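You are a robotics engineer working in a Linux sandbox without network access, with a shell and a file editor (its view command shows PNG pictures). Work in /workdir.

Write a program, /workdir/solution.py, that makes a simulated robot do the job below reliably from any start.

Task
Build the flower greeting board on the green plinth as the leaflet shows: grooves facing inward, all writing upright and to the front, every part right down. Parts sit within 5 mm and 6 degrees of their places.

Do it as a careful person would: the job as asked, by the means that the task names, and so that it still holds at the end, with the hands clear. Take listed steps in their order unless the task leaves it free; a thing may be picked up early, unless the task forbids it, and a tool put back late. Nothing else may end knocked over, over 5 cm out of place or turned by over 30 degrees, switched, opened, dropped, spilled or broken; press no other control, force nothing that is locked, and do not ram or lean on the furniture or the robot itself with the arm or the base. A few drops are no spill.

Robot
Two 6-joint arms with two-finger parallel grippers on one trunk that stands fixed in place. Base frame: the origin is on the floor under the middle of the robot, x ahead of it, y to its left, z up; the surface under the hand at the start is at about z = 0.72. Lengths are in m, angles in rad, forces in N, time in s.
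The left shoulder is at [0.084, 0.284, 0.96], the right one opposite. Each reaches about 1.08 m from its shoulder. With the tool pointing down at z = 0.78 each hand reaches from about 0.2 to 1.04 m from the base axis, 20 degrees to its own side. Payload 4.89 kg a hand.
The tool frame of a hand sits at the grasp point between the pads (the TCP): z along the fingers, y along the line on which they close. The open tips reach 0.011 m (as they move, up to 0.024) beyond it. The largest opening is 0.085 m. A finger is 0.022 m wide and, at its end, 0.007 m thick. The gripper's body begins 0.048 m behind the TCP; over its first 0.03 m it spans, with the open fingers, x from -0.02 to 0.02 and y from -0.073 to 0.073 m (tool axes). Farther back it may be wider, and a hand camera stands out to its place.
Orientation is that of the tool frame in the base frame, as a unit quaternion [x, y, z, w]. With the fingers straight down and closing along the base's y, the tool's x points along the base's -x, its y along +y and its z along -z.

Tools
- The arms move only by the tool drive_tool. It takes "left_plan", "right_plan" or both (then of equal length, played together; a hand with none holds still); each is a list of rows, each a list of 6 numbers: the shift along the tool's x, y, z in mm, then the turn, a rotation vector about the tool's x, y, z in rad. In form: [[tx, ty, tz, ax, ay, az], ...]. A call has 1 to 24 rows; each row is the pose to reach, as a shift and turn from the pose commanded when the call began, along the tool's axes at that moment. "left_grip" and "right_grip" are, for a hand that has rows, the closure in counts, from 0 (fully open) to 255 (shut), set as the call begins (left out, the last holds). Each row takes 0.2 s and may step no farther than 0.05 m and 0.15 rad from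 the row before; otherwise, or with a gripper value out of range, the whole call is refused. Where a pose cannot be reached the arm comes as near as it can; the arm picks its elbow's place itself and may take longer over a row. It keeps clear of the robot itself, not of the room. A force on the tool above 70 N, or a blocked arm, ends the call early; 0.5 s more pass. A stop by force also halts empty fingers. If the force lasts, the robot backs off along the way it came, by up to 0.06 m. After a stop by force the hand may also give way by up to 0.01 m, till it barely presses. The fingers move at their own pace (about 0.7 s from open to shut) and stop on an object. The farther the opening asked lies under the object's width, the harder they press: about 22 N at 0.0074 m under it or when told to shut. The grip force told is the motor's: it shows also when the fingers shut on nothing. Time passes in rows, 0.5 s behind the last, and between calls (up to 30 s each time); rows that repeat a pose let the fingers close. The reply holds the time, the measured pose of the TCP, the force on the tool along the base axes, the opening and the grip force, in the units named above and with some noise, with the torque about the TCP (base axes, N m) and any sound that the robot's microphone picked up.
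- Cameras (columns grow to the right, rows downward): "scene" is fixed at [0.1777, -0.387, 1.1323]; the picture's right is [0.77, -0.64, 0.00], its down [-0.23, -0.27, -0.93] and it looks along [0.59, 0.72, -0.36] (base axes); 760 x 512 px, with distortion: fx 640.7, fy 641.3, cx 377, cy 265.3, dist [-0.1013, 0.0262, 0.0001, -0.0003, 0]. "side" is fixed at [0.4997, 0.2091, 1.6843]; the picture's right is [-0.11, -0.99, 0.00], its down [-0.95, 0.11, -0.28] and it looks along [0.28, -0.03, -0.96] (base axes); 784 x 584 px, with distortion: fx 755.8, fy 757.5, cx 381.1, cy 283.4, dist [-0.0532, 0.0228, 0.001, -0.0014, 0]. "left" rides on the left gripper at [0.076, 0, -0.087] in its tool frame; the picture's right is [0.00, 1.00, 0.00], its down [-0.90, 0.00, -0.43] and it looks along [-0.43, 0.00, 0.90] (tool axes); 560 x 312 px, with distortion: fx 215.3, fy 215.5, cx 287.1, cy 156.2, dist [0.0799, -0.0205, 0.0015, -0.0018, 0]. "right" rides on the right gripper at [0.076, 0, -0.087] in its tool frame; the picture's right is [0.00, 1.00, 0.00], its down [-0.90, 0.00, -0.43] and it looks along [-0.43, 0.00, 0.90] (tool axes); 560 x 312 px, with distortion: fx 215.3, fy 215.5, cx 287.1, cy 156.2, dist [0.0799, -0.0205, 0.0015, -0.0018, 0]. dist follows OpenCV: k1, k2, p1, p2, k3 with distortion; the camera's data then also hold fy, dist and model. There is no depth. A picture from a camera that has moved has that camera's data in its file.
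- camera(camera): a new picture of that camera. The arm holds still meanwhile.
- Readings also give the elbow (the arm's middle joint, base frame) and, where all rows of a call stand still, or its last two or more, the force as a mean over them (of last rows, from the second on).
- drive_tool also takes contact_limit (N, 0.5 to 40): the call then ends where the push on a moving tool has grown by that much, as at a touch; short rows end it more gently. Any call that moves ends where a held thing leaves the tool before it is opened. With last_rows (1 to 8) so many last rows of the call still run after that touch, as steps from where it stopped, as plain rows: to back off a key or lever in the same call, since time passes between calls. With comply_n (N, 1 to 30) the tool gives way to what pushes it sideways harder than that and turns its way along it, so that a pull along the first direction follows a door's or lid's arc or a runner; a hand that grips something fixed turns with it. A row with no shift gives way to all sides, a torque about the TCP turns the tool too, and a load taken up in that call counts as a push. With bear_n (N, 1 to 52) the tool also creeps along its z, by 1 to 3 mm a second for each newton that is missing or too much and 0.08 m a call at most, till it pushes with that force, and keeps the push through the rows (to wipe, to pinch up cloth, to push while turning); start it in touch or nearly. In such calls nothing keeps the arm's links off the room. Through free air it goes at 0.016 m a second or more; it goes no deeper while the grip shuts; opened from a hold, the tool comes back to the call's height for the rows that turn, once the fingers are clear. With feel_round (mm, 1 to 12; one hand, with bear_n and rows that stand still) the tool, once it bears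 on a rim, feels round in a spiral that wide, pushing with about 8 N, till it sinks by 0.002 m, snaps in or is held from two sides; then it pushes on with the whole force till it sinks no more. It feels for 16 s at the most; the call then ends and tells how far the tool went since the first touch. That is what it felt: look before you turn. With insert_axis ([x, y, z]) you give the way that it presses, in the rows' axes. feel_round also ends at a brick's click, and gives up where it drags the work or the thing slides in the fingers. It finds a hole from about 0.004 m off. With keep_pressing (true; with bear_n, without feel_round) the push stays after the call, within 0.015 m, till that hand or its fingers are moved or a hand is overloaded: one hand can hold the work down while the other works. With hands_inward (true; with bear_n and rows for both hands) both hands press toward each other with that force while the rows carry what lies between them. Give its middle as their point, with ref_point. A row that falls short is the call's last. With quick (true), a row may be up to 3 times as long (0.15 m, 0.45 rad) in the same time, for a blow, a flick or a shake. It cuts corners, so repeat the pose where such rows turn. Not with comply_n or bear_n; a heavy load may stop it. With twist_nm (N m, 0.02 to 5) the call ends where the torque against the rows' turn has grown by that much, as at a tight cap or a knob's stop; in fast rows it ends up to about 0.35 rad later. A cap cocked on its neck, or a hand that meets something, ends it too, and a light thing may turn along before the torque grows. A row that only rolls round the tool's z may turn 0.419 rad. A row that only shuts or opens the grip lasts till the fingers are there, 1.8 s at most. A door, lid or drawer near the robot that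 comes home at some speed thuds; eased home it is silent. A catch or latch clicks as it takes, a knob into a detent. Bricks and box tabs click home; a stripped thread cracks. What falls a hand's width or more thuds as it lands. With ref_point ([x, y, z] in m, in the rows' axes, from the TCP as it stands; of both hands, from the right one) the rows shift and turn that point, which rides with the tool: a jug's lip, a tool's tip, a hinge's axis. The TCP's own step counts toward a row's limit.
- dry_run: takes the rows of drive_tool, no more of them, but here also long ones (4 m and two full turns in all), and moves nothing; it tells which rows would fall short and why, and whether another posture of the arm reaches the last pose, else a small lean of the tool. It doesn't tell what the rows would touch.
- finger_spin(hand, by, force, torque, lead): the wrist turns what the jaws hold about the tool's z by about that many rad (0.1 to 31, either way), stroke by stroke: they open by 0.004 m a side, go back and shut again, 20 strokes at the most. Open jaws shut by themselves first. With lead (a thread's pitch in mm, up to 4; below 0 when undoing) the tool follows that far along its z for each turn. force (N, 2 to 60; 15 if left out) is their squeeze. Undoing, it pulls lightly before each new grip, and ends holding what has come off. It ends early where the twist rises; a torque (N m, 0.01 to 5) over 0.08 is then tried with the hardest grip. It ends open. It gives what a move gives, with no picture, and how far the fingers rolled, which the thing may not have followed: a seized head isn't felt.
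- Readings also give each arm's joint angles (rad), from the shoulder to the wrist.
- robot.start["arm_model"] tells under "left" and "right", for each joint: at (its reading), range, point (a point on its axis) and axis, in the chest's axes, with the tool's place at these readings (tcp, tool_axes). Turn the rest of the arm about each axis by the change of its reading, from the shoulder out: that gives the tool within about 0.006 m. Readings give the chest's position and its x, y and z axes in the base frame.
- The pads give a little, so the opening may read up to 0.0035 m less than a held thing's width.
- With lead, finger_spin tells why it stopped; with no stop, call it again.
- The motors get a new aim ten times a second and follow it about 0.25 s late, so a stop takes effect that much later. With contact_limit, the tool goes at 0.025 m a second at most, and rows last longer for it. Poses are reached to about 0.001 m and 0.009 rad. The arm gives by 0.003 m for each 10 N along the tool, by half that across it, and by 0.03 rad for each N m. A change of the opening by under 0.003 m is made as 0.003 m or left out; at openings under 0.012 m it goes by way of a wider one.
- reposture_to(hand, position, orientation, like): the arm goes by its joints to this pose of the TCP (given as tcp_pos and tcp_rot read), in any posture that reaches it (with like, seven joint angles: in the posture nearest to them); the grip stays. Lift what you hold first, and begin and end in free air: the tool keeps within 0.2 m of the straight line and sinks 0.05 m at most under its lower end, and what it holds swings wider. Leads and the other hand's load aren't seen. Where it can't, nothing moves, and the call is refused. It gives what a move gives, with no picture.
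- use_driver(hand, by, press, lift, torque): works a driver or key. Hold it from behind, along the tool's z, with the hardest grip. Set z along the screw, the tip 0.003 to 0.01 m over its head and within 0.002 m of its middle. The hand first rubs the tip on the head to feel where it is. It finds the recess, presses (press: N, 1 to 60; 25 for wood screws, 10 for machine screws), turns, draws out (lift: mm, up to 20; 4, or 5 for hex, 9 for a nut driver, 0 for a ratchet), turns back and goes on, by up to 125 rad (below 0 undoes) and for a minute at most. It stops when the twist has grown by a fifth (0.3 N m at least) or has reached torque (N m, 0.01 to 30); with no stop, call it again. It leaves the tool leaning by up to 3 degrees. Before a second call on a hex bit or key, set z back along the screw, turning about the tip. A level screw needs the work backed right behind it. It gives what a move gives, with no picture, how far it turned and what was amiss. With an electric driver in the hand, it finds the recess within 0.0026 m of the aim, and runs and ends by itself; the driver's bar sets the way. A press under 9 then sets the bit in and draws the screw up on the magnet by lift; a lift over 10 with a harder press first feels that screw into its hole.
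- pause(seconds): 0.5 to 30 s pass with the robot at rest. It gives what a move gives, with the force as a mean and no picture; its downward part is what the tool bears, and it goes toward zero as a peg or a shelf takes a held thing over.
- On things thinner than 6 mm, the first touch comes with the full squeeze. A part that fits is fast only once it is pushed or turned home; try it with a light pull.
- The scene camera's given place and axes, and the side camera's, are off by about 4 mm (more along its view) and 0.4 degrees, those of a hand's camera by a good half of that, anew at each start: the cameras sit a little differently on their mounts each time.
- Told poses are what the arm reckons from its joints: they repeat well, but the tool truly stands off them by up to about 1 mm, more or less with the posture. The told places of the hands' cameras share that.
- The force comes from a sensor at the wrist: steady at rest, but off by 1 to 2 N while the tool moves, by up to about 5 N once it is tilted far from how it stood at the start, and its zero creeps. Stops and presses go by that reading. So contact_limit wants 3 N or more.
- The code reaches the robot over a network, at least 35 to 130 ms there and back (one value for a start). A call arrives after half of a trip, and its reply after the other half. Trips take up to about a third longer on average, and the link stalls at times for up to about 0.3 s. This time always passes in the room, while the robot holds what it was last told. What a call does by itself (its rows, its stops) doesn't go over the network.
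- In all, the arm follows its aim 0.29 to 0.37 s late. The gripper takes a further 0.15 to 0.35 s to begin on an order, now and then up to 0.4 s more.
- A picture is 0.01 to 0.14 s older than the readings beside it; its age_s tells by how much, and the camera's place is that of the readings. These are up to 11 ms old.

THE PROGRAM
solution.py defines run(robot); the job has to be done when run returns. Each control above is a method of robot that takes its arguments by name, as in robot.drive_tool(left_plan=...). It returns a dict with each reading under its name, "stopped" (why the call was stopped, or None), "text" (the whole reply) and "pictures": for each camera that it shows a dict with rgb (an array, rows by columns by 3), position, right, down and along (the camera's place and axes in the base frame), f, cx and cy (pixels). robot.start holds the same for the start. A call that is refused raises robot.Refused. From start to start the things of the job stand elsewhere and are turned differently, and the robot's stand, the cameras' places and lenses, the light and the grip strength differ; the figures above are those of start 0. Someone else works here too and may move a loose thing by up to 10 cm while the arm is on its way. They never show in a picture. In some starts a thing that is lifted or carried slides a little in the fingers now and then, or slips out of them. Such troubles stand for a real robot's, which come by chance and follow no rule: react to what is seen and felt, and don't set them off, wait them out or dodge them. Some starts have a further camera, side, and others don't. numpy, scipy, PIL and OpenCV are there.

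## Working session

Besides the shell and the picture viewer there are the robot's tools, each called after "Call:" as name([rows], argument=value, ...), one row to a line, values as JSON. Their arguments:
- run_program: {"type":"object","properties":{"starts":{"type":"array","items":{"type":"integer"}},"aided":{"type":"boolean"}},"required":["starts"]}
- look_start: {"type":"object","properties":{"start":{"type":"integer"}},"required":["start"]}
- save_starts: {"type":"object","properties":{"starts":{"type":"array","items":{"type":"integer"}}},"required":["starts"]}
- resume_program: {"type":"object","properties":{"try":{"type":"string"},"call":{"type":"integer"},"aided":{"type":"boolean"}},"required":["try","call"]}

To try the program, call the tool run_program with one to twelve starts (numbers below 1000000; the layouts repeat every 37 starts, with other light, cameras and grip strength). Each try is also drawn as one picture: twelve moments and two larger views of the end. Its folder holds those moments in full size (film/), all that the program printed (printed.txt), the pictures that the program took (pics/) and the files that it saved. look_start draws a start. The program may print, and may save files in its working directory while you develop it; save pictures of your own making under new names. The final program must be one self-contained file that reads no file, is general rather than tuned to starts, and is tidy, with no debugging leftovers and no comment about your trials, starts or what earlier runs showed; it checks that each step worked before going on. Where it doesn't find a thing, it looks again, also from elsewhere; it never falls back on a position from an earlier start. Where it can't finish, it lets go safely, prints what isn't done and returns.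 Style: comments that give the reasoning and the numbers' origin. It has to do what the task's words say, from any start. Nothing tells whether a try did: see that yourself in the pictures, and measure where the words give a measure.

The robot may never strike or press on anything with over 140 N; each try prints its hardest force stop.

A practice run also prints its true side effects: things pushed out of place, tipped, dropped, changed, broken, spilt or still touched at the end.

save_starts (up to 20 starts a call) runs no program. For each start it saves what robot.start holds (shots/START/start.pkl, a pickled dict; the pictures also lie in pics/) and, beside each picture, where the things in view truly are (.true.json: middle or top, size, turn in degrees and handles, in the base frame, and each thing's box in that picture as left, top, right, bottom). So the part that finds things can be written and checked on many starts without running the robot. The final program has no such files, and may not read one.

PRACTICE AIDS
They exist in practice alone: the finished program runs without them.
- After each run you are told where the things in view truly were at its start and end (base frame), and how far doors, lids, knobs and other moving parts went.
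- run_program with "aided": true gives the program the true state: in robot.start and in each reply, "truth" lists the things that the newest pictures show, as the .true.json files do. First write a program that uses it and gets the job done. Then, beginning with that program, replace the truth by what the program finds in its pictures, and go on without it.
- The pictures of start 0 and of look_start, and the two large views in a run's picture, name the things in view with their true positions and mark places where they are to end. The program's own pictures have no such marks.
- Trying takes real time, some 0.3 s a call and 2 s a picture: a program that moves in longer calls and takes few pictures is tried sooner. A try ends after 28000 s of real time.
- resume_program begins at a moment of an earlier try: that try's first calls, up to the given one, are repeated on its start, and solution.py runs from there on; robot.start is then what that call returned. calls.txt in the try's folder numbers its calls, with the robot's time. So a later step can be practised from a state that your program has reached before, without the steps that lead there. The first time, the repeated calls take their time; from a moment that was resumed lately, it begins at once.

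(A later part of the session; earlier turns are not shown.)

```bash
cd /workdir/dev; sed -n 245,280p src/90_job.py; cat src/85_find.py
```

```text
            else:
                taker_costs = np.minimum(placing[rig.other(arm)].min(0), HAND_OVER) + own_costs
                goal = next((frame @ grasp for frame, _, _ in meetings(rig, arm, hold, width, part, taker_costs)), None)
            carried = hand_boxes(width) + part.shape.boxes.at(hold)
            if goal is not None and rig.way(arm, shifted(part.frame @ grasp, lift * Z), goal, carried,
                                            self.room.obstacles(part), part, hold):
                yield arm, grasp, width

    def reach_for(self, arm, part, grasp, width, afterwards=()):
        """Brings the open hand to a short way before the grasp; returns whether there was a way."""
        rig, opening = self.rig, opening_for(width)
        if arm.gap > opening + 0.003:
            rig.grip(arm, opening)
        if not rig.go(arm, drawn_back(part.frame @ grasp), afterwards, other_stays=bool(rig.other(arm).held)):
            return False
        if arm.gap < opening - 0.003:
            rig.grip(arm, opening)
        return True

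    def close_on(self, arm, part, grasp, width):
        """Moves in by feel, shuts, and checks by the opening that the part is between the pads."""
        rig, tool = self.rig, part.frame @ grasp
        try:
            if rig.drive(arm, [drawn_back(tool), tool], 0.005, touch=6) and apart(arm.tool, tool)[0] > 0.004:
                raise Trouble(f"the fingers met something on their way to the {part.shape.name}")
            if tool[2, 2] < -0.98 and part.boxes.highest - tool[2, 3] + tip_reach(width) < 0.007:
                # A thin part: the tips feel for what it lies on, and allow for growing longer as they shut.
                rig.drive(arm, [drawn_back(tool, -0.012)], 0.001, touch=4)
                rig.drive(arm, [drawn_back(arm.tool, tip_reach(width) - tip_reach(arm.gap))], 0.002)
            rig.grip(arm, width - 0.01)  # 7.4 mm under the width gives the full squeeze
            if abs(arm.gap - width) > min(0.006, 0.7 * width):
                rig.grip(arm, opening_for(width))
                raise Trouble(f"the fingers missed the {part.shape.name}")
        except Trouble:
            rig.drive(arm, [drawn_back(arm.tool)], 0.01)
            raise


# ------------------------------------------------------------------------------ keeping track of things

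FOUND = 0.45  # share of its outline that a true find shows at the least; false ones stay under 0.35
SWAY = (0.002, 0.002, 0.003, 0.03, 0.03, 0.03)  # for fit(): how far a part may be off once it was measured


def viewing_distance(shape):
    """Near enough for about 1 mm a pixel, far enough to hold the whole thing."""
    return 0.14 + 0.4 * shape.length


class Finder:
    """Finds and measures the things on the bench."""

    def __init__(self, rig):
        self.rig, self.doubted = rig, []

    @property
    def room(self):
        return self.rig.room

    def overview(self, above=0.0):
        """Three pictures each of four stretches of the bench, which reach as far as the arms do.
        One of the three is from the front, which the flat parts face."""
        views, bench, arms = [], self.room.bench, [arm for arm in self.rig.arms if not arm.held]
        for along in (0.16, 0.36, 0.56, 0.76):
            corners = apply(bench, [(along + dx, 0.17 + dy, 0.02) for dx in (-0.1, 0.1) for dy in (-0.12, 0.12)])
            front = self.rig.looks_at(1, corners, 0.4, arms, facing=[unit(Z - bench[:3, 1])], above=above)
            views += front + self.rig.looks_at(2, corners, 0.4, arms, front, above=above)
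        return views

    def survey(self, things):
        """Maps the bench from on high: its edges, the leaflets, these things, and whatever else stands there."""
        views = []
        for freedom in (0, 0, 1):  # each round adds pictures from other places
            views += self.overview()
            self.rig.room = Room(bench_corner(self.rig.first_views + views))
            leaflets = [Thing(LEAFLET, np.eye(4)) for _ in range(2)]  # this kit's, and the next one's
            for thing in leaflets + things:
                found = Search(thing, views[-18:], self.room, freedom).candidates(self.room.scatter())
                if found and found[0].match() > FOUND - 0.05:
                    thing.frame, thing.shown = found[0].frame, found[0].shown
                    self.room.things.append(thing)
                    self.room.stands[thing] = self.room.stand_of(thing)
            if all(thing in self.room.things for thing in leaflets[:1] + things):
                break
        self.room.note_clutter(views)
        self.room.surveyed = 0.95

    def guesses(self, thing, height):
        """Where the thing may be: where it was, then round about there, then anywhere on the bench.
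        Till it is found, the hands keep above the height that it may have."""
        around = thing.middle * (1, 1, 0) + [(dx, dy, BENCH_Z + 0.02) for dx in (-0.1, 0.1) for dy in (-0.1, 0.1)]
        if thing in self.room.things:
            yield thing.frame
        for widely in (False, True):
            arms = [arm for arm in self.rig.arms if not arm.held]
            views = self.overview(height) if widely else self.rig.looks_at(3, around, 0.33, arms, above=height)
            found = [each for freedom in ((0,) if thing.shape.steady else (1, 2)) if views
                     for each in Search(thing, views, self.room, freedom).candidates(self.room.scatter())[:2]]
            found.sort(key=lambda each: -each.match())
            for i, each in enumerate(found):
                if each.match() > 0.25 and all(np.linalg.norm(each.middle - other.middle) > 0.03 for other in found[:i]):
                    yield each.frame

    def recognise(self, thing, views):
        """Measures the thing in close views, trusting the belief only for where to search. Returns whether
        it is there. Of two poses that fit about as well, the one with less freedom is taken."""
        near = thing.middle + self.rig.random.uniform(-1, 1, (40000, 3)) * (0.03 + 0.6 * thing.shape.length)
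        found = []
        for freedom, charge in enumerate((0, 0.03, 0.08)[:1 if thing.shape.steady else 3]):
            search = Search(thing, views, self.room, freedom)
            own = [search.fitted(thing.frame)] if freedom == 2 or freedom == 0 and thing.upright else []
            found += [(each.match() - charge, each) for each in own + search.candidates(near[near[:, 2] > BENCH_Z], 2)]
        best = max(found, key=lambda pair: pair[0])[1]
        thing.frame, thing.shown = best.frame, best.shown
        return thing.match() > FOUND and not any(thing.belied_by([view], 0.22) for view in views)

    def has_moved(self, thing, before, views):
        """After a fit: whether the views belie the thing's place. A place is doubted once only, since
        a poor view would otherwise hold the job up for good."""
        if not thing.belied_by(views) or any(apart(before, frame)[0] < 0.005 for frame in self.doubted):
            return False
        self.doubted.append(before)
        thing.frame = before
        return True

    def look_closely(self, thing, count, earlier=(), facing=()):
        return self.rig.looks_at(count, thing.points, viewing_distance(thing.shape),
                                 [arm for arm in self.rig.arms if not arm.held], earlier, facing=facing, ignoring=[thing])

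    def tell_sides(self, thing, views, belief):
        """Turns the thing's frame to its true likeness. While several are in doubt, the faces that would
        bear their marks are looked at; the pictures are added to the views."""
        blockers = self.room.furnishings(thing)
        for looks_left in (2, 1, 0):
            scores, frames = side_scores(thing, views, blockers), thing.frame @ thing.shape.likeness
            thing.frame, in_doubt = frames[scores.argmax()], frames[scores > scores.max() - 0.15]
            thing.sides_known = len(in_doubt) == 1
            normals = [normal for normal in in_doubt[:, :3, :3] @ thing.shape.marks[0, 3:6] if normal[2] > -0.5]
            if thing.sides_known or not normals or not looks_left:
                return
            views += self.look_closely(thing, 1, facing=normals)
            fit([belief()], views, blockers)

    def read_print(self, thing, views):
        """For a printed part at first sight: the kit holds it upright, most likely facing out."""
        blockers = self.room.furnishings(thing)
        turns = sorted(thing.frame @ thing.shape.likeness,
                       key=lambda frame: -3 * frame[2, 2] - frame[:3, 1] @ self.room.bench[:3, 1])
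        for thing.frame in turns[:2]:
            views += self.look_closely(thing, 1, facing=[-thing.frame[:3, 1]])
            fit([resting(thing)], views, blockers)
            if learn_print(thing, views, blockers):
                return
        thing.frame, thing.sides_known = turns[0], True

    def find(self, thing, height=None):
        """Measures the thing from close by, searching for it if it has moved. Returns the pictures."""
        in_block = thing in self.room.stands and thing in self.room.things and self.room.stands[thing].highest > 0
        for thing.frame in self.guesses(thing, height or thing.shape.size[2] + 0.02):
            if thing not in self.room.things:
                self.room.things.append(thing)
            views = self.look_closely(thing, 3)
            if views and self.recognise(thing, views):
                if len(thing.shape.marks):
                    self.tell_sides(thing, views, lambda: (thing, thing.frame, SWAY))
                elif len(thing.shape.likeness) > 1:
                    self.read_print(thing, views)
                block = self.room.stand_of(thing)
                if in_block and block.highest and self.room.stands[thing].distance(thing.frame[:3, 3]) < 0:
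                    self.room.stands[thing] = block
                self.room.clear_away(thing)
                return views
            self.room.things.remove(thing)
        raise Trouble(f"the {thing.shape.name} is nowhere to be seen")
```

```bash
cd /workdir/dev; cat src/50_fit.py; cat snap.py; cat x_inject.py; cat x_debug.py
```

```text
# ---------------------------------------------------------------------------- finding and measuring

class Outline:
    """The edge points of a thing that one view shows, each with the picture's edges found across it."""

    STEP = 0.5  # pixels between samples

    def __init__(self, thing, view, blockers, reach):
        self.thing, self.view = thing, view
        rows, eye = thing.shape.edges, view.frame[:3, 3]
        own_eye = apply(inverse(thing.frame), eye)
        sight = unit(own_eye - rows[:, :3])
        facing = np.stack([np.sum(sight * rows[:, 6:9], 1), np.sum(sight * rows[:, 9:12], 1)], 1)
        bend = np.sum(rows[:, 6:9] * rows[:, 9:12], 1)
        outer = (facing > 0).sum(1) == 1
        crease = (facing.min(1) > 0.15) & (bend < 0.3) & (rows[:, 12] == 0)
        keep = (outer | crease) & view.locate(apply(thing.frame, rows[:, :3]))[2]
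        for solid in thing.shape.solids:
            keep[keep] = ~solid.hides(own_eye, rows[keep, :3])
        keep[keep] = ~blockers.hide(eye, apply(thing.frame, rows[keep, :3]))
        rows, facing, self.outer = rows[keep], facing[keep], outer[keep]
        self.points, self.lengths = rows[:, :3], np.linalg.norm(rows[:, 3:6], axis=1)

        def shown(points):
            return view.project(apply(thing.frame, points))[0]

        self.pixels = shown(self.points)
        along = shown(self.points + rows[:, 3:6]) - self.pixels
        across = unit(along[:, ::-1] * (1, -1))
        outward = shown(self.points + 0.001 * (rows[:, 6:9] + rows[:, 9:12])) - self.pixels
        self.across = across * np.where(np.sum(across * outward, 1) < 0, -1, 1)[:, None]
        self.rough = rows[:, 12] * view.focal[0] / np.linalg.norm(own_eye - self.points, axis=1)
        # Points closer together than 3 pixels repeat each other; a crease is less sure than an outline.
        self.worth = np.minimum(np.linalg.norm(along, axis=1) / 3, 1) * np.where(self.outer, 1, 0.5)
        self.offsets, self.strengths = self.find_edges(rows[:, 13:16].astype(int), reach)

    def find_edges(self, colours, reach):
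        """Along each line across the outline: where the colour changes fastest, and how well that fits
        an edge with the thing's colour on its inner side only."""
        steps = np.arange(-reach - 2, reach + 2.01, self.STEP)
        column, row = np.moveaxis(self.pixels[:, None] + steps[:, None] * self.across[:, None], -1, 0)

        def along_lines(image, channel):
            return ndimage.map_coordinates(image, [row, column, channel + 0 * row], float, order=1, mode="nearest")

        rgb = np.stack([along_lines(self.view.rgb, channel) for channel in range(3)], -1)
        own = np.max([along_lines(self.view.colours, colour[:, None]) for colour in colours.T], axis=0) / 255
        change = np.linalg.norm(rgb[:, 4:-2] - rgb[:, 2:-4], axis=-1)
        before, here, after = change[:, :-2], change[:, 1:-1], change[:, 2:]
        peak = (here > before) & (here >= after)
        offsets = steps[4:-4] + self.STEP * peak * (after - before) / (2 * (2 * here - before - after) + 1e-9)
        inner, outer = np.maximum(own[:, :-8], own[:, 2:-6]), own[:, 8:]
        fitting = np.where(self.outer[:, None], inner * (1 - 0.7 * outer), np.maximum(inner, outer))
        contrast = here / (rgb[:, 4:-4].mean(-1) + 0.15)
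        return offsets, peak * fitting * ramp(contrast, 0.05, 0.3)

    def misses(self, window):
        """How many pixels each point lies short of the edges near it, and how surely there is one."""
        moved = np.sum((self.view.project(apply(self.thing.frame, self.points))[0] - self.pixels) * self.across, 1)
        gaps = self.offsets - moved[:, None]
        weights = self.strengths * np.exp(-0.5 * (gaps / np.hypot(window, self.rough)[:, None]) ** 2)
        total = weights.sum(1) + 1e-9
        return (weights * gaps).sum(1) / total, np.minimum(total, 1)

    def tally(self):
        """How much of the outline is found and how much is due; then the same, more strictly, for the ends
        of a thing that lies level, which alone tell whether it has been shifted lengthways."""
        frame, length = self.thing.frame, self.thing.shape.size.argmax()
        sure, due = self.misses(0.9)[1], self.worth * self.outer
        ends = due * ramp(abs(unit(self.leverage(frame)[:, :3])[:, length]) - abs(frame[2, length]), 0.5, 0.8)
        return due @ ramp(sure, 0.05, 0.3), due.sum(), ends @ ramp(sure, 0.25, 0.45), ends.sum()

    def leverage(self, frame):
        """Pixels across the outline for each part of a step of the thing, told in this frame's axes."""
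        world, eye = apply(self.thing.frame, self.points), self.view.frame
        seen = apply(inverse(eye), world)
        pull = self.across * self.view.focal / seen[:, 2:]
        pull = np.c_[pull, -np.sum(pull * seen[:, :2], 1) / seen[:, 2]] @ eye[:3, :3].T @ frame[:3, :3]
        return np.c_[pull, np.cross(apply(inverse(frame), world), pull)]


# Each picture's pose has its own error: the told poses are up to 1 mm off, with the arm's posture.
POSTURE_SPREAD = np.array([0.0005] * 3 + [0.0015] * 3)


def fit(beliefs, views, blockers, reach=6, calibrate=False):
    """Moves things till their edges lie on the pictures' edges (Gauss-Newton, with a narrowing window).

    A belief is (thing, pivot, spread): the thing may be off by about that step of the pivot frame. The
    cameras' errors are solved along, so that things seen together are placed rightly to each other;
    with `calibrate` they are kept.
    """
    things, cameras = [b[0] for b in beliefs], list(dict.fromkeys(v.camera for v in views))
    members = things + cameras + views
    slot = {member: slice(6 * i, 6 * i + 6) for i, member in enumerate(members)}
    prior = block_diag(*[np.diag(np.asarray(b[2], float) ** -2) for b in beliefs],
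                       *[c.information for c in cameras],
                       *[np.diag((POSTURE_SPREAD * (1 if v.camera.name in HANDS else 0.3)) ** -2) for v in views])
    state, errors = np.zeros(len(prior)), [c.error for c in cameras]
    pivots = {thing: (pivot, inverse(pivot) @ thing.frame) for thing, pivot, _ in beliefs}
    for windows in (np.geomspace(reach / 2, 1.2, 6), (1.5, 1.1, 0.9, 0.8, 0.8)):
        outlines = [Outline(thing, view, sum((t.boxes for t in things if t is not thing), blockers),
                            round(2 * windows[0] + 1)) for thing in things for view in views]
        for window in windows:
            normal, right = prior.copy(), -prior @ state
            for line in outlines:
                miss, sure = line.misses(window)
                weight = sure * line.worth * (line.outer | (window < 1.3)) / (window ** 2 + 4 * line.rough ** 2)
                by_eye = -line.leverage(line.view.frame)
                rates = np.c_[line.leverage(line.thing.frame @ inverse(pivots[line.thing][1])), by_eye, by_eye]
                at = np.r_[slot[line.thing], slot[line.view.camera], slot[line.view]]
                normal[np.ix_(at, at)] += rates.T @ (weight[:, None] * rates)
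                right[at] += rates.T @ (weight * miss)
            state += np.linalg.solve(normal, right)
            for thing, (pivot, rest) in pivots.items():
                thing.frame = nudged(pivot, state[slot[thing]]) @ rest
            for camera, error in zip(cameras, errors):
                camera.error = error + state[slot[camera]]
            for view in views:
                view.error = state[slot[view]]
    for thing in things:
        thing.shown = {line.view.name: line.tally() for line in outlines if line.thing is thing}
    for camera, error in zip(cameras, errors):
        if calibrate:
            camera.information = np.linalg.inv(np.linalg.inv(normal)[slot[camera], slot[camera]])
        else:
            camera.error = error
    for view in views:
        view.error = np.zeros(6)


def brightness(view, frame, marks, blockers):
    """The logarithm of the brightness at these marks, and how squarely the view shows each (0: not at all)."""
    points, eye = apply(frame, marks[:, :3]), view.frame[:3, 3]
    normals = marks[:, 3:6] @ frame[:3, :3].T
    facing = ramp(np.sum(normals * unit(eye - points), axis=1), 0.3, 0.7)
    facing *= view.locate(points)[2] & ~blockers.hide(eye, points + 0.002 * normals)
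    green = ndimage.map_coordinates(view.rgb[..., 1], view.project(points)[0].T[::-1], order=1, mode="nearest")
    return np.log(green + 0.05), facing


def side_scores(thing, views, blockers):
    """How well the views bear out the marks of each of the thing's likenesses. Marks that are seen count by
    their correlation with the picture, less 0.3: so a hidden face wins if the others are seen to be plain."""
    marks, scores = thing.shape.marks, np.zeros(len(thing.shape.likeness))
    for (i, likeness), view in itertools.product(enumerate(thing.shape.likeness), views):
        seen, weights = brightness(view, thing.frame @ likeness, marks, blockers)
        if np.count_nonzero(weights) > 0.25 * len(marks):
            (expected, shared), (_, found) = np.cov(marks[:, 6], seen, aweights=weights)
            scores[i] += weights.mean() * (shared / np.sqrt(expected * (found + PLAIN ** 2) + 1e-12) - 0.3)
    return scores


PLAIN = 0.03  # grain and shading make a plain face's brightness vary by less than this share


def learn_print(thing, views, blockers):
    """Notes the print on an upright part's front as its marks, to know it again should the part fall.
    Returns whether a view shows print there."""
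    length, thickness, height = thing.shape.size
    step = height / 40
    x, z = np.meshgrid(np.arange(3 * step - length / 2, length / 2 - 3 * step, step),
                       np.arange(thing.shape.stand.highest + 2 * step, height - 2 * step, step))
    marks = np.array([(a, -thickness / 2, b, *-Y) for a, b in zip(x.ravel(), z.ravel())])
    seen, weights = max((brightness(view, thing.frame, marks, blockers) for view in views), key=lambda b: b[1].sum())
    seen, shown = seen.reshape(x.shape), (weights > 0).reshape(x.shape) + 1e-9
    fine, coarse = (ndimage.gaussian_filter(seen * shown, n) / ndimage.gaussian_filter(shown, n) for n in (0.8, 8))
    pattern = (fine - coarse).ravel()
    if np.mean(weights > 0) < 0.5 or pattern[weights > 0].std() < PLAIN:
        return False
    thing.shape.marks, thing.sides_known = np.c_[marks, pattern][weights > 0], True
    return True
"""Run(name).at(call,what) -> job,args : the program's state at a moment of a try"""
import io
from data import *
np.set_printoptions(suppress=True,linewidth=170,precision=2)
class Run:
    def __init__(s,name):
        s.dir=glob.glob(f'/workdir/runs/{name}*')[0] if '_' in name else glob.glob(f'/workdir/runs/{name}_*')[0]
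        s.L=pickle.load(open(s.dir+'/log.pkl','rb')); s.snaps,s.views,s.start=pickle.load(open(s.dir+'/snaps.pkl','rb'))
    def list(s,what=None): return [(c,n) for c,n,_ in s.snaps if what in(None,n)]
    def truth(s,v): return s.L[s.views[v.src][1]].get('truth',[]) if s.views[v.src][1]>=0 else []
    def at(s,call,what):
        blob=[b for c,n,b in s.snaps if n==what and c<=call][-1]; made={}; run=s
        class U(pickle.Unpickler):
            def persistent_load(u,pid):
                k,x=pid
                if k=='class': return getattr(S,x)
                if k=='shape': return [v for v in vars(S).values() if isinstance(v,S.Shape) and v.name==x][0]
                if k=='robot': return None
                if x not in made: made[x]=object.__new__(LazyView); made[x].src=x
                return made[x]
        job,args,marks=U(io.BytesIO(blob)).load()
        for v in vars(S).values():
            if isinstance(v,S.Shape): v.marks=marks[v.name]
        for a in job.rig.arms: a.linkage=S.Linkage(s.start['arm_model'][a.name],s.start['chest position'])
        for v in made.values(): v.__dict__['_mk']=(s,job.rig.cameras); v.camera=job.rig.cameras[s.views[v.src][0]]
        return job,args
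class LazyView(S.View):
    def __getattr__(v,a):
        if a.startswith('_') or '_mk' not in v.__dict__: raise AttributeError(a)
        run,cams=v.__dict__.pop('_mk'); name,i,f,h,gain,*nm=run.views[v.src]
        pic=run.start['pictures'][name] if i<0 else run.L[i]['pictures'][name]; cam=cams[name]; keep=cam.gain,cam.wood_pixels,cam.error
        cam.gain,cam.wood_pixels=gain,1e9; cam.rays=getattr(cam,'rays',None); S.View.__init__(v,cam,pic,S.Boxes(f,h)); cam.gain,cam.wood_pixels,_=keep
        if nm: v.name=nm[0]
        v.call=0 if i<0 else run.L[i]['call']
        return getattr(v,a)
def show(ims,cols=None,width=1500):
    rows=[]; cur=[]
    for im in ims:
        if im.size==0: continue
        if cur and sum(i.shape[1]+4 for i in cur)+im.shape[1]>width: rows.append(strip(cur)); cur=[]
        cur.append(im)
    rows.append(strip(cur)); w=max(r.shape[1] for r in rows)
    cv2.imwrite('/workdir/v.png',np.vstack([cv2.copyMakeBorder(r,0,4,0,w-r.shape[1],0) for r in rows]))
# practice only: lets chosen parts fall at a random moment of their carry
_rng=np.random.default_rng(); _dt=Spy.drive_tool; _DROPPED=set()
def _inj(s,**k):
    job=JOB[0]
    for arm in job.rig.arms if job else ():
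        key=arm.name+'_plan'; st=[x for x in job.steps if x.part is arm.held]
        if key in k and st and st[0].name in INJECT and st[0].name not in _DROPPED and 'contact_limit' not in k and np.abs(np.array(k[key])[:,:3]).max()>60:
            _DROPPED.add(st[0].name); n=int(_rng.integers(1,max(2,len(k[key])-3))); rows=k[key][:n]; w=arm.gap
            s.r.drive_tool(**{key:rows+[rows[-1]]})
            s.r.drive_tool(**{key:[[0]*6]*5,arm.name+'_grip':int(255*max(0,1-(w+.012)/.085))})
            r=dict(_dt(s,**{key:[[0]*6]*6,arm.name+'_grip':int(min(255,255*(1-(w-.01)/.085)))})); r['stopped']='left the tool'
            D('  INJECTED drop',st[0].name,_r(r[arm.name+'_tcp_pos'],1000,0)); return r
    return _dt(s,**k)
Spy.drive_tool=_inj
import traceback,io,os
_run=run; DBG=[]; SPY=[None]; JOB=[None]; SNAPS=[]; _mod=Job.__module__
def NOW(): return len(CALLS)+len(LOG)
def D(*a):
    DBG.append('%4d %4.0fs '%(NOW(),SPY[0].last.get('time_s',0))+' '.join(str(x) for x in a))
    with open('debug.txt','a') as f: f.write(DBG[-1]+'\n')
def _r(x,k=1000,n=1): return '['+' '.join('%.*f'%(n,v*k) for v in np.ravel(x))+']'
_SH=[PLINTH,POST,RED_PANEL,BLUE_PANEL,CARD,CROWN,POSY,LEAFLET]
class _P(pickle.Pickler):
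    def persistent_id(s,o):
        if isinstance(o,View): return ('view',o.src)
        if isinstance(o,Shape) and o in _SH: return ('shape',o.name)
        if isinstance(o,Spy): return ('robot',0)
        if isinstance(o,np.ndarray) and o.ndim==3 and o.shape[2]==3 and o.shape[0]>100: return ('robot',1)
        if isinstance(o,type) and o.__module__==_mod: return ('class',o.__name__)
def snap(name,*a):
    if JOB[0] is None: return
    f=io.BytesIO(); _P(f).dump((JOB[0],[x for x in a if not callable(x)],{sh.name:sh.marks for sh in _SH})); SNAPS.append((NOW(),name,f.getvalue()))
VIEWS=[]
_vi=View.__init__
def _vinit(s,camera,picture,boxes):
    _vi(s,camera,picture,boxes); s.src=len(VIEWS)
    VIEWS.append((camera.name,len(LOG)-1,boxes.frames,boxes.halves,camera.gain.copy(),s.name))
View.__init__=_vinit
def terr(thing):
    key={'plinth':'plinth','red panel':'red lett','blue panel':'blue lett','post':'post','crown':'crown','posy':'posy','name card':'card'}.get(thing.shape.name)
    for l in LOG[::-1][:4]:
        T=[t for t in l.get('truth',[]) if key and key in t['name']]
        if T:
            t=min(T,key=lambda t:np.linalg.norm(thing.middle-t['centre'])); R=thing.frame[:3,:3]
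            yaw=(np.degrees(np.arctan2(R[1,0],R[0,0]))-t['yaw']+180)%360-180
            return 'err%s yaw %.1f tilt %.1f/%s'%(_r(thing.middle-t['centre']),yaw,np.degrees(np.arccos(np.clip(R[2,2],-1,1))),t.get('tilt',''))
    return 'at'+_r(thing.middle,1000,0)+' tilt %.1f'%np.degrees(np.arccos(np.clip(thing.frame[2,2],-1,1)))
def per(t): return ' '.join('%s%d/%d'%((v[0] if isinstance(v,tuple) else v.camera.name)[:2],a,b) for v,(a,b,*_) in t.shown.items() if b>0)+' e%d/%d'%tuple(np.sum(list(t.shown.values()),0)[2:])
def wrapm(cls,name,after,before=None,sn=False):
    f=getattr(cls,name)
    def g(s,*a,**k):
        if sn: snap(name,*a)
        c=before(s,*a) if before else None
        try: r=f(s,*a,**k)
        except Exception as t:
            if not hasattr(t,'told'): t.told=1; D(' !',name,t if isinstance(t,Trouble) else 'BUG '+traceback.format_exc()[-700:])
            raise
        after(s,r,c,*a,**k); return r
    setattr(cls,name,g)
def _tag(t): SPY[0].tag=t
_no=lambda *a,**k:None
wrapm(Job,'__init__',lambda s,*a:JOB.__setitem__(0,s))
wrapm(Finder,'survey',lambda s,r,c,things:D('survey',[(t.shape.name[:4],'%.2f'%t.match()) for t in s.room.things],len(s.room.clutter.frames),'cpu %.0f'%time.process_time()),lambda s,*a:_tag('bench'))
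wrapm(Finder,'overview',lambda s,r,c,*a:(snap('overview',r),D(' overview',len(r))))
wrapm(Finder,'recognise',lambda s,r,c,t,v:D(' recognise',t.shape.name,r,'%.2f'%t.match(),per(t),terr(t)),sn=True)
wrapm(Finder,'find',lambda s,r,c,t,**k:D(' found',t.shape.name,t.sides_known,len(r),terr(t)),lambda s,t,*a:_tag('find '+t.shape.name))
wrapm(Job,'calibrate',lambda s,r,c:D('calibrated',[(n,_r(c.error)) for n,c in s.rig.cameras.items() if n in HANDS],'%.2f'%s.plinth.match(),terr(s.plinth)),sn=True)
wrapm(Job,'attempt',lambda s,r,c,st:D('DONE',st.name,terr(st.part),'cpu %.0f'%time.process_time()),lambda s,st:D('STEP',st.name),sn=True)
wrapm(Job,'close_on',lambda s,r,c,arm,part,g,w:D(' closed',arm.name,'gap %.1f'%(arm.gap*1e3),'tcp',_r(g[:3,3],1000,0),'z',_r(g[:3,2],1,2),'look',per(part)[-40:],terr(part)),lambda s,*a:_tag('held'),sn=True)
wrapm(Job,'gauge',lambda s,r,c,arm,v,f:D(' gauge','%.2f'%arm.held.match(),per(arm.held),'slid',_r(difference(c,arm.hold),1000,0),terr(arm.held),'| pl %.2f'%s.plinth.match(),per(s.plinth).split()[-1]),lambda s,arm,*a:arm.hold,sn=True)
wrapm(Job,'hand_over',lambda s,r,c,g,st:D(' handed',g.name,'->',r.name),sn=True)
wrapm(Job,'set_down',lambda s,r,c,g:D(' set down'),sn=True)
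wrapm(Job,'measure_posts',lambda s,r,c:D(' posts',[_r(apply(l,.173*Z)[:2]) for l,_ in s.leans],[terr(t.part)[:20] for t in s.steps[:2]],'pl %.2f'%s.plinth.match()),sn=True); wrapm(Job,'check_plinth',_no,sn=True); wrapm(Job,'lift',_no); wrapm(Job,'pick',_no,sn=True); wrapm(Job,'set_in',_no,sn=True); wrapm(Job,'withdraw',_no,sn=True)
wrapm(Job,'push_plinth',lambda s,r,c,w,f:D(' pushed',_r(difference(w[0],w[-1])),'got',_r(difference(w[0],s.plinth.frame))),sn=True); wrapm(Job,'make_room',_no,sn=True); wrapm(Job,'review',lambda s,r,c:D('review',[x.name for x in r]),sn=True)
wrapm(Finder,'tell_sides',_no,sn=True); wrapm(Finder,'read_print',_no,sn=True)
def _sits(s,r,c,st,v):
    p=PROBE[0]; D(' sits',st.name,r,'%.2f'%p.match(),per(p),_r(difference(s.plinth.frame@st.seat,PROBE[1])),SC[0])
PROBE=[None,None]; SC=[None]; INS=[0]
def _fwb(s,r,c,b,*a):
    if b: PROBE[:]=b[0][0],b[0][0].frame
wrapm(Job,'fit_with_board',_fwb); wrapm(Job,'sits',_sits,lambda s,*a:SC.__setitem__(0,None),sn=True)
_ts=side_scores
def side_scores(t,v,b):
    r=_ts(t,v,b); SC[0]=_r(r,1,2)
    if t is not PROBE[0]: D('  sides',t.shape.name,SC[0])
    return r
def _drv(s,r,c,arm,poses,*a,**k):
    if k.get('touch') and r: D('  felt',k['touch'],'short',_r(arm.tool[:3,3]-poses[-1][:3,3]),'F',SPY[0].last[arm.name+'_force'])
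wrapm(Rig,'drive',_drv)
def run(robot):
    DBG.clear(); SNAPS.clear(); VIEWS.clear(); JOB[0]=None; SPY[0]=spy=Spy(robot,side=True)
    try: _run(spy)
    except Exception: print(traceback.format_exc()[-900:]); D(traceback.format_exc())
    D('END cpu %.0f'%time.process_time(),'rss',__import__('resource').getrusage(0).ru_maxrss//1000); snap('end'); spy.save(); pickle.dump((SNAPS,VIEWS,spy.start),open('snaps.pkl','wb'))
```

```bash
cd /workdir/dev; awk '/STEP red panel/{f=1} /STEP blue/{f=0} f' ../runs/017_start20/debug.txt | cut -c1-200; cat src/40_shapes.py
```

```text
 120  263s STEP red panel
 128  271s  posts ['[-100.4 19.8]', '[100.9 19.9]'] ['err[0.2 0.5 0.5] yaw', 'err[-0.1 -0.5 0.5] y'] pl 0.90
 137  298s  recognise red panel True 0.91 ri68/70 le69/70 le70/73 e35/44 err[-0.8 0.6 -0.4] yaw -0.1 tilt 1.1/0
 140  308s  found red panel True 4 err[-0.6 0.7 -0.1] yaw -0.1 tilt 1.0/0
 148  322s  closed left gap 5.3 tcp [-1 0 58] z [0.13 0.00 -0.99] look /75 sc43/45 ri3/4 le87/87 si26/26 e64/78 err[0.1 0.6 0.2] yaw -0.2 tilt 1.4/0
 150  332s   INJECTED drop red panel [858 171 1006]
 150  332s  ! drive the red panel slipped out of the left hand
 152  337s STEP red panel
 160  347s  posts ['[-107.6 20.2]', '[107.3 19.8]'] ['err[0.0 0.9 -0.5] ya', 'err[-0.4 0.2 -0.5] y'] pl 0.63
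 173  375s  recognise red panel False 0.42 ri60/86 ri17/82 e0/1 err[-372.8 -550.2 -2.2] yaw 42.6 tilt 24.0/17
 180  393s  recognise red panel False 0.35 ri38/96 ri31/118 ri23/35 e8/63 err[-290.8 -353.9 -106.4] yaw -0.1 tilt 90.0/17
 187  410s  recognise red panel True 0.56 le86/87 le12/61 ri34/71 e5/5 err[-8.4 1.4 -22.0] yaw 0.3 tilt 17.2/17
 187  410s   sides red panel [0.00 -0.01 0.00 -0.00]
 190  418s   sides red panel [-0.19 -0.01 -0.17 -0.00]
 193  425s   sides red panel [-0.00 -0.18 -0.01 -0.21]
 193  425s  found red panel False 5 err[-8.2 0.7 -20.4] yaw 0.4 tilt 163.7/17
 200  438s  ! pick the red panel has moved
 201  442s STEP red panel
 209  452s  posts ['[-107.2 17.2]', '[107.3 17.8]'] ['err[-0.3 0.6 -0.5] y', 'err[-0.1 0.5 -0.6] y'] pl 0.90
 215  463s  recognise red panel True 0.76 le66/87 le78/100 le76/87 e1/10 err[0.4 28.0 8.2] yaw 0.1 tilt 17.1/17
 215  463s   sides red panel [0.24 0.00 0.24 0.00]
 217  470s   sides red panel [0.44 0.00 0.42 0.00]
 219  472s   sides red panel [0.64 0.00 0.61 0.00]
 219  472s  found red panel False 5 err[0.5 27.9 8.1] yaw 0.2 tilt 17.2/17
 228  491s  closed right gap 5.3 tcp [36 0 64] z [-0.38 0.00 -0.92] look 112 sc51/80 ri8/10 le23/27 si64/75 e5/32 err[0.7 27.1 7.7] yaw 0.2 tilt 17.3/17
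 235  506s  gauge 0.63 ri35/51 le49/71 le47/70 e0/0 slid [1 -1 0 -5 10 -0] err[7.7 23.3 -10.3] yaw -0.1 tilt 39.9/40 | pl 0.90 e98/112
 235  506s   sides red panel [0.00 -0.19 0.00 -0.20]
 241  516s  gauge 0.60 ri33/51 le46/60 le63/109 e3/17 slid [6 0 2 7 -3 0] err[12.2 17.6 -3.8] yaw -0.5 tilt 24.8/25 | pl 0.90 e98/112
 241  516s   sides red panel [0.13 0.00 0.22 0.00]
 243  517s   sides red panel [0.40 0.00 0.25 0.00]
 245  519s   sides red panel [0.58 0.00 0.36 0.00]
 252  535s  gauge 0.62 ri32/51 le60/90 le73/109 e0/0 slid [-1 0 1 6 6 7] err[3.4 0.5 -18.8] yaw 177.8 tilt 99.2/81 | pl 0.90 e98/112
 256  548s  closed left gap 5.3 tcp [56 0 57] z [0.38 0.00 -0.92] look ri32/51 le60/90 le73/109 e0/0 err[3.3 0.4 -18.8] yaw 176.9 tilt 99.2/81
 258  552s  handed right -> left
 267  566s  gauge 0.76 le3/3 sc60/72 si8/10 ri71/81 e41/41 slid [-19 -0 1 1 -5 -0] err[0.3 0.4 0.9] yaw -179.7 tilt 0.4/180 | pl 0.89 e69/79
 275  585s  gauge 0.71 le0/3 ri64/67 ri70/101 e6/7 slid [1 1 -1 4 -3 2] err[-0.5 0.2 -0.4] yaw -179.7 tilt 30.7/149 | pl 0.89 e69/79
 278  596s  closed right gap 5.3 tcp [-37 0 55] z [0.71 0.00 -0.71] look le0/3 ri64/67 ri70/101 e6/7 err[0.1 0.3 -0.1] yaw -179.8 tilt 30.8/149
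 280  601s  handed left -> right
 287  614s  gauge 0.81 ri43/44 le105/109 le63/92 e0/0 slid [0 1 0 -2 -0 -2] err[0.4 0.1 0.1] yaw 179.3 tilt 39.0/141 | pl 0.89 e69/79
 294  631s  gauge 0.69 ri44/44 le45/89 le47/49 e1/15 slid [-1 -0 -0 -1 4 -1] err[-0.6 0.5 0.1] yaw 179.6 tilt 12.9/167 | pl 0.89 e69/79
 297  641s  closed left gap 5.3 tcp [58 0 65] z [0.13 0.00 -0.99] look ri44/44 le45/89 le47/49 e1/15 err[-0.6 0.5 0.0] yaw 179.7 tilt 12.9/167
 299  645s  handed right -> left
 299  645s  ! attempt no hold suits the red panel
 301  650s STEP red panel
 310  666s  gauge 0.82 le22/22 sc42/56 si15/16 ri92/93 e46/50 slid [0 0 1 0 -2 -3] err[-0.2 -0.0 1.3] yaw 179.5 tilt 0.4/180 | pl 0.90 e76/86
 320  687s  sits red panel True 0.83 le38/38 sc54/57 si5/7 ri46/51 e0/0 [-0.5 3.9 1.1 52.9 2.5 0.7] [0.86 0.00 1.05 0.00]
 320  687s DONE red panel err[1.8 -0.2 0.9] yaw 179.8 tilt 3.0/180 cpu 147


# ------------------------------------------------------------------------------- the parts' shapes

def block(low, high):
    return list(itertools.product(*zip(low, high)))


def lathe(*profile):
    """Corners of a round solid with these (radius, height) rings."""
    angles = np.arange(14) * 2 * np.pi / 14
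    return [(radius * np.cos(a), radius * np.sin(a), height) for radius, height in profile for a in angles]


class Solid:
    """A convex piece of a part, from its corners in mm. `rough` is how far its outline may stray."""

    def __init__(self, corners, colour, back=None, rough=0.0):
        self.hull, self.looks, self.rough = ConvexHull(np.array(corners, float) / 1000), (colour, back), rough
        self.normals, self.offsets = self.hull.equations[:, :3], self.hull.equations[:, 3]
        self.colours = np.where(self.normals[:, 1] > 0.99, COLOURS.index(back or colour), COLOURS.index(colour))

    def at(self, frame):
        return Solid(1000 * apply(frame, self.hull.points), *self.looks, self.rough)

    def hides(self, eye, points):
        """Which points lie behind it or in it, by more than the 0.2 mm that spares its own edges."""
        out_eye, out = (p @ self.normals.T + self.offsets + 0.0002 for p in (eye, points))
        share = out_eye / np.where(out_eye == out, 1e-12, out_eye - out)
        enter = np.where(out < out_eye, share, 0).max(1)
        return enter < np.minimum(np.where(out > out_eye, share, 1).min(1), 1)

    def patches(self, count, random):
        """Points spread over the faces, as rows: place, normal, area, colour."""
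        corners = self.hull.points[self.hull.simplices]
        areas = np.linalg.norm(np.cross(corners[:, 1] - corners[:, 0], corners[:, 2] - corners[:, 0]), axis=1) / 2
        faces = np.searchsorted(np.cumsum(areas) / areas.sum(), (np.arange(count) + 0.5) / count)
        places = np.einsum("nk,nki->ni", random.dirichlet((1, 1, 1), count), corners[faces])
        return np.c_[places, self.normals[faces], np.full(count, areas.sum() / count), self.colours[faces]]

    def edges(self):
        """Points some 4 mm apart on the edges, as rows: place, the piece of edge that each stands for, both
        faces' normals, the roughness, both faces' colours, and a further colour that may show there."""
        rows, shade = [], COLOURS.index(SHADES.get(self.looks[0], self.looks[0]))
        for face, neighbours in enumerate(self.hull.neighbors):
            for pair in ([face, other] for other in neighbours[neighbours > face]):
                if np.dot(*self.normals[pair]) < 0.9999:
                    start, end = self.hull.points[np.intersect1d(*self.hull.simplices[pair])]
                    count = max(1, round(np.linalg.norm(end - start) / 0.004))
                    piece = (end - start) / count
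                    rows += [(*start + (i + 0.5) * piece, *piece, *self.normals[pair].flat, self.rough,
                              *self.colours[pair], shade) for i in range(count)]
        return np.array(rows)


class Shape:
    """A kind of thing. Its origin is the middle of its foot, z is up and its front faces -y.

    rests:    its orientations at rest, but for the turn about the vertical
    likeness: the turns about its middle that leave its outline as it is, but are not the same
    symmetry: the turns about its middle that change nothing
    hollows:  dark openings that tell the likenesses apart, as (middle, normal, step to the plain face)
    grips:    where it can be held, as (point, closing axis, width, cost)
    stand:    the wooden block that it stands in, in the kit
    """

    def __init__(self, name, solids, boxes, rests, likeness=(), symmetry=(), hollows=(), grips=(), stand=Boxes()):
        self.name, self.solids, self.boxes, self.grips, self.stand = name, solids, boxes, grips, stand
        self.rests, self.corners = np.array(rests), np.concatenate([s.hull.points[s.hull.vertices] for s in solids])
        low, high = self.corners.min(0), self.corners.max(0)
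        self.middle, self.size, self.length = (low + high) / 2, high - low, (high - low).max()
        self.likeness, self.symmetry = (np.array([pose(self.middle - axes @ self.middle, axes)
                                                  for axes in (UPRIGHT, *turns)]) for turns in (likeness, symmetry))
        # Marks are rows of place, normal and brightness.
        self.marks = np.array([(*np.add(middle, light * np.array(step)) / 1000, *normal, light)
                               for middle, normal, step in hollows for light in (0, 1)]).reshape(-1, 7)
        random, area = np.random.default_rng(0), sum(s.hull.area for s in solids)
        patches = np.concatenate([s.patches(round(140 * s.hull.area / area), random) for s in solids])
        buried = [(patches[:, :3] + 0.001 * patches[:, 3:6]) @ s.normals.T + s.offsets < 0 for s in solids]
        self.patches = patches[~np.any([b.all(1) for b in buried], axis=0)]
        self.edges = np.concatenate([s.edges() for s in solids])
        self.colours = {COLOURS[int(colour)] for colour in self.patches[:, 7]}
        self.steady = len(rests) == 1  # it never falls over


def flat_part(name, size, colours, grips, stand):
    span = np.multiply(size, (-0.5, -0.5, 0)), np.multiply(size, (0.5, 0.5, 1))
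    return Shape(name, [Solid(block(*span), *colours)], Boxes.spanning(span),
                 [UPRIGHT, turn(X, QUARTER), turn(X, -QUARTER)], [turn(axis, np.pi) for axis in (Z, Y, X)],
                 grips=grips, stand=Boxes.spanning(stand))


# Sizes in mm, measured in the hand cameras' pictures.
UPRIGHT, QUARTER = np.eye(3), np.pi / 2
PLINTH_TOP = 28
SOCKET_X, SOCKET_Y, SOCKET_DEPTH = 100, 20, 22
HOLE_X, HOLE_Y, HOLE_DEPTH = 88, -28, 20
SLOT_Y, SLOT_DEPTH = -30, 10
POST_LENGTH, PANEL_HEIGHT, CROWN_DEPTH = 173, 66, 16
STAND_FLOOR = 0.006  # m; parts stand this far above the bench in their blocks

PLINTH_SPAN = (-125, -50, 0), (125, 50, PLINTH_TOP)
PLINTH = Shape("plinth", [Solid(block(*PLINTH_SPAN), "teal")], Boxes.spanning(PLINTH_SPAN),
               [UPRIGHT], likeness=[turn(Z, np.pi)],
               hollows=[((side * SOCKET_X + dx, SOCKET_Y + dy, PLINTH_TOP), Z, (0, 19, 0))
                        for side in (-1, 1) for dx in (-5, 5) for dy in (-5, 5)]
               + [((x, SLOT_Y, PLINTH_TOP), Z, (0, 10, 0)) for x in range(-25, 26, 10)])
# The gold stripe along its foot passes for the lower edge, so the long lower edges are left out.
PLINTH.edges = PLINTH.edges[(PLINTH.edges[:, 2] > 0) | (PLINTH.edges[:, 3] == 0)]

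# A post's groove is in its +x face and runs from end to end.
POST = Shape("post", [Solid(block((-9, -9, 3), (9, 9, POST_LENGTH - 3))
                            + block((-7.5, -7.5, 0), (7.5, 7.5, POST_LENGTH)), "gold")],
             Boxes.spanning([(-9, -9, 0), (9, 9, POST_LENGTH)]), [UPRIGHT, turn(X, QUARTER)],
             likeness=[turn(Z, quarters * QUARTER) for quarters in (1, 2, 3)], symmetry=[turn(X, np.pi)],
             hollows=[((9, 0, z), X, (0, side * 5.5, 0)) for z in range(15, 165, 10) for side in (-1, 1)],
             grips=[((0, 0, z), axis, 18, cost) for z, cost in ((155, 0), (125, 0.1), (90, 0.2)) for axis in (X, Y)],
             stand=Boxes.spanning([(-23, -76, -6), (23, 23, 20)]))
# Its chamfered ends mirror the room, which blurs their edges.
POST.edges[abs(POST.edges[:, 5]) < 0.0035, 12] = 0.0015

# A panel is pinched at its top edge; one that lies flat can only be taken across its edges.
PANEL_GRIPS = ([((x, 0, 48), Y, 5, abs(x) / 100) for x in (-60, -30, 0, 30, 60)]
               + [((x, 0, PANEL_HEIGHT / 2), Z, PANEL_HEIGHT, 0.5 + abs(x) / 100) for x in range(-75, 76, 25)])
RED_PANEL, BLUE_PANEL = (flat_part(colour + " panel", (192, 5, PANEL_HEIGHT), (colour, "grey"), PANEL_GRIPS,
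                                   [(-109, -23, -6), (109, 23, 14)]) for colour in ("red", "blue"))
for panel in (RED_PANEL, BLUE_PANEL):  # a border of flowers, 12 mm wide, runs along the front's long edges
    panel.edges[panel.edges[:, 3] != 0, 15] = COLOURS.index("petal")
    panel.patches = panel.patches[(panel.patches[:, 4] > -0.9) | (abs(panel.patches[:, 2] - panel.middle[2]) < 0.02)]
# In front of the board the hand has no room to pinch the card's faces, so it is set in by its ends.
CARD = flat_part("name card", (64, 3, 40), ["white"],
                 [((0, 0, 31), X, 64, 0), ((0, -6, 29), X, 64, 0.5), ((0, 0, 20), X, 64, 0.2), ((0, 0, 20), Z, 40, 0.5)]
                 + [((x, 0, z), Y, 3, 0.3) for x, z in ((0, 28), (0, 10), (-20, 20), (20, 20))],
                 [(-42, -14, -5), (42, 14, 9)])

ARCH = [(x, side * half, z) for x in np.linspace(-116, 116, 9) for side in (-1, 1)
        for half, z in ((14, 22), (15, 52 - 22 * (x / 116) ** 2), (6, 60 - 22 * (x / 116) ** 2))]
CROWN = Shape("crown", [Solid(ARCH, "petal", rough=0.002), Solid(block((-118, -16, 0), (118, 16, 22)), "leaf")],
              Boxes.spanning(*([(-x, -16, 0), (x, 16, z)] for x, z in ((118, 46), (95, 54), (66, 58), (42, 62)))),
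              [UPRIGHT, turn(X, QUARTER)], symmetry=[turn(Z, np.pi)],
              grips=[((x, 0, 18), Y, 32, x / 60) for x in (0, 30, 55, 80)]
              + [((x, 0, height / 2), Z, height, 1 + x / 60) for x, height in ((0, 62), (30, 60), (55, 57), (80, 52))])
CROWN.colours |= {"white", "gold"}

POSY = Shape("posy", [Solid(lathe((13, 32), (17, 37), (16.5, 45), (12, 52), (5, 55)), "gold", rough=0.001),
                      Solid(lathe((3, 25), (13, 32)), "leaf", rough=0.001),
                      Solid(lathe((1.8, 0), (3, 2.5), (3, 25)), "leaf")],
             Boxes.spanning([(-3, -3, 0), (3, 3, 28)], [(-16, -16, 28), (16, 16, 55)]),
             [turn(X, tilt) for tilt in (0, 0, 1.3, 1.6, 1.9, 2.3, np.pi)],
             symmetry=[turn(Z, sixteenths * np.pi / 8) for sixteenths in range(1, 16)],
             grips=[((0, 0, 42), X, 34, 0), ((0, 0, 11), X, 6, 2)])

# A leaflet is a sheet that leans back by 0.5 rad on a base plate.
SHEET = [(x, y + thickness, z) for x in (-210, 210) for y, z in ((0, 0), (147, 265)) for thickness in (0, 3)]
LEAFLET = Shape("leaflet", [Solid(SHEET, "white"), Solid(block((-210, 3, 0), (210, 193, 2)), "white")],
                Boxes([pose((0, 0.078, 0.131), turn(X, -0.506))], [(0.21, 0.004, 0.152)])
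                + Boxes.spanning([(-210, 0, 0), (210, 193, 3)], [(-150, 70, 0), (150, 193, 120)]), [UPRIGHT])
LEAFLET.colours |= {"grey", "petal"}


class Thing:
    """A part and where it is believed to be."""

    def __init__(self, shape, frame):
        self.shape, self.frame = shape, frame
        self.sides_known = len(shape.likeness) == 1
        self.shown = {}  # set by fit(): the outline's tally under each view's name

    @property
    def middle(self):
        return apply(self.frame, self.shape.middle)

    @property
    def boxes(self):
        return self.shape.boxes.at(self.frame)

    @property
    def upright(self):
        return self.frame[2, 2] > 0.98

    @property
    def points(self):
        return apply(self.frame, self.shape.patches[::5, :3])

    def match(self):
        """The share of its outline that the views show. A short piece matches by chance more easily,
        so each view is charged a few points."""
        found, due, *_ = np.sum(list(self.shown.values()), axis=0)
        return found / (due + 8 + 3 * len(self.shown))

    def belied_by(self, views, share=0.3):
        """Whether these views show less than that share of its outline, or of its ends."""
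        found, due, ends_found, ends_due = np.sum([self.shown[view.name] for view in views], axis=0)
        return found < share * due - 4 or ends_found < 0.15 * ends_due - 2
```

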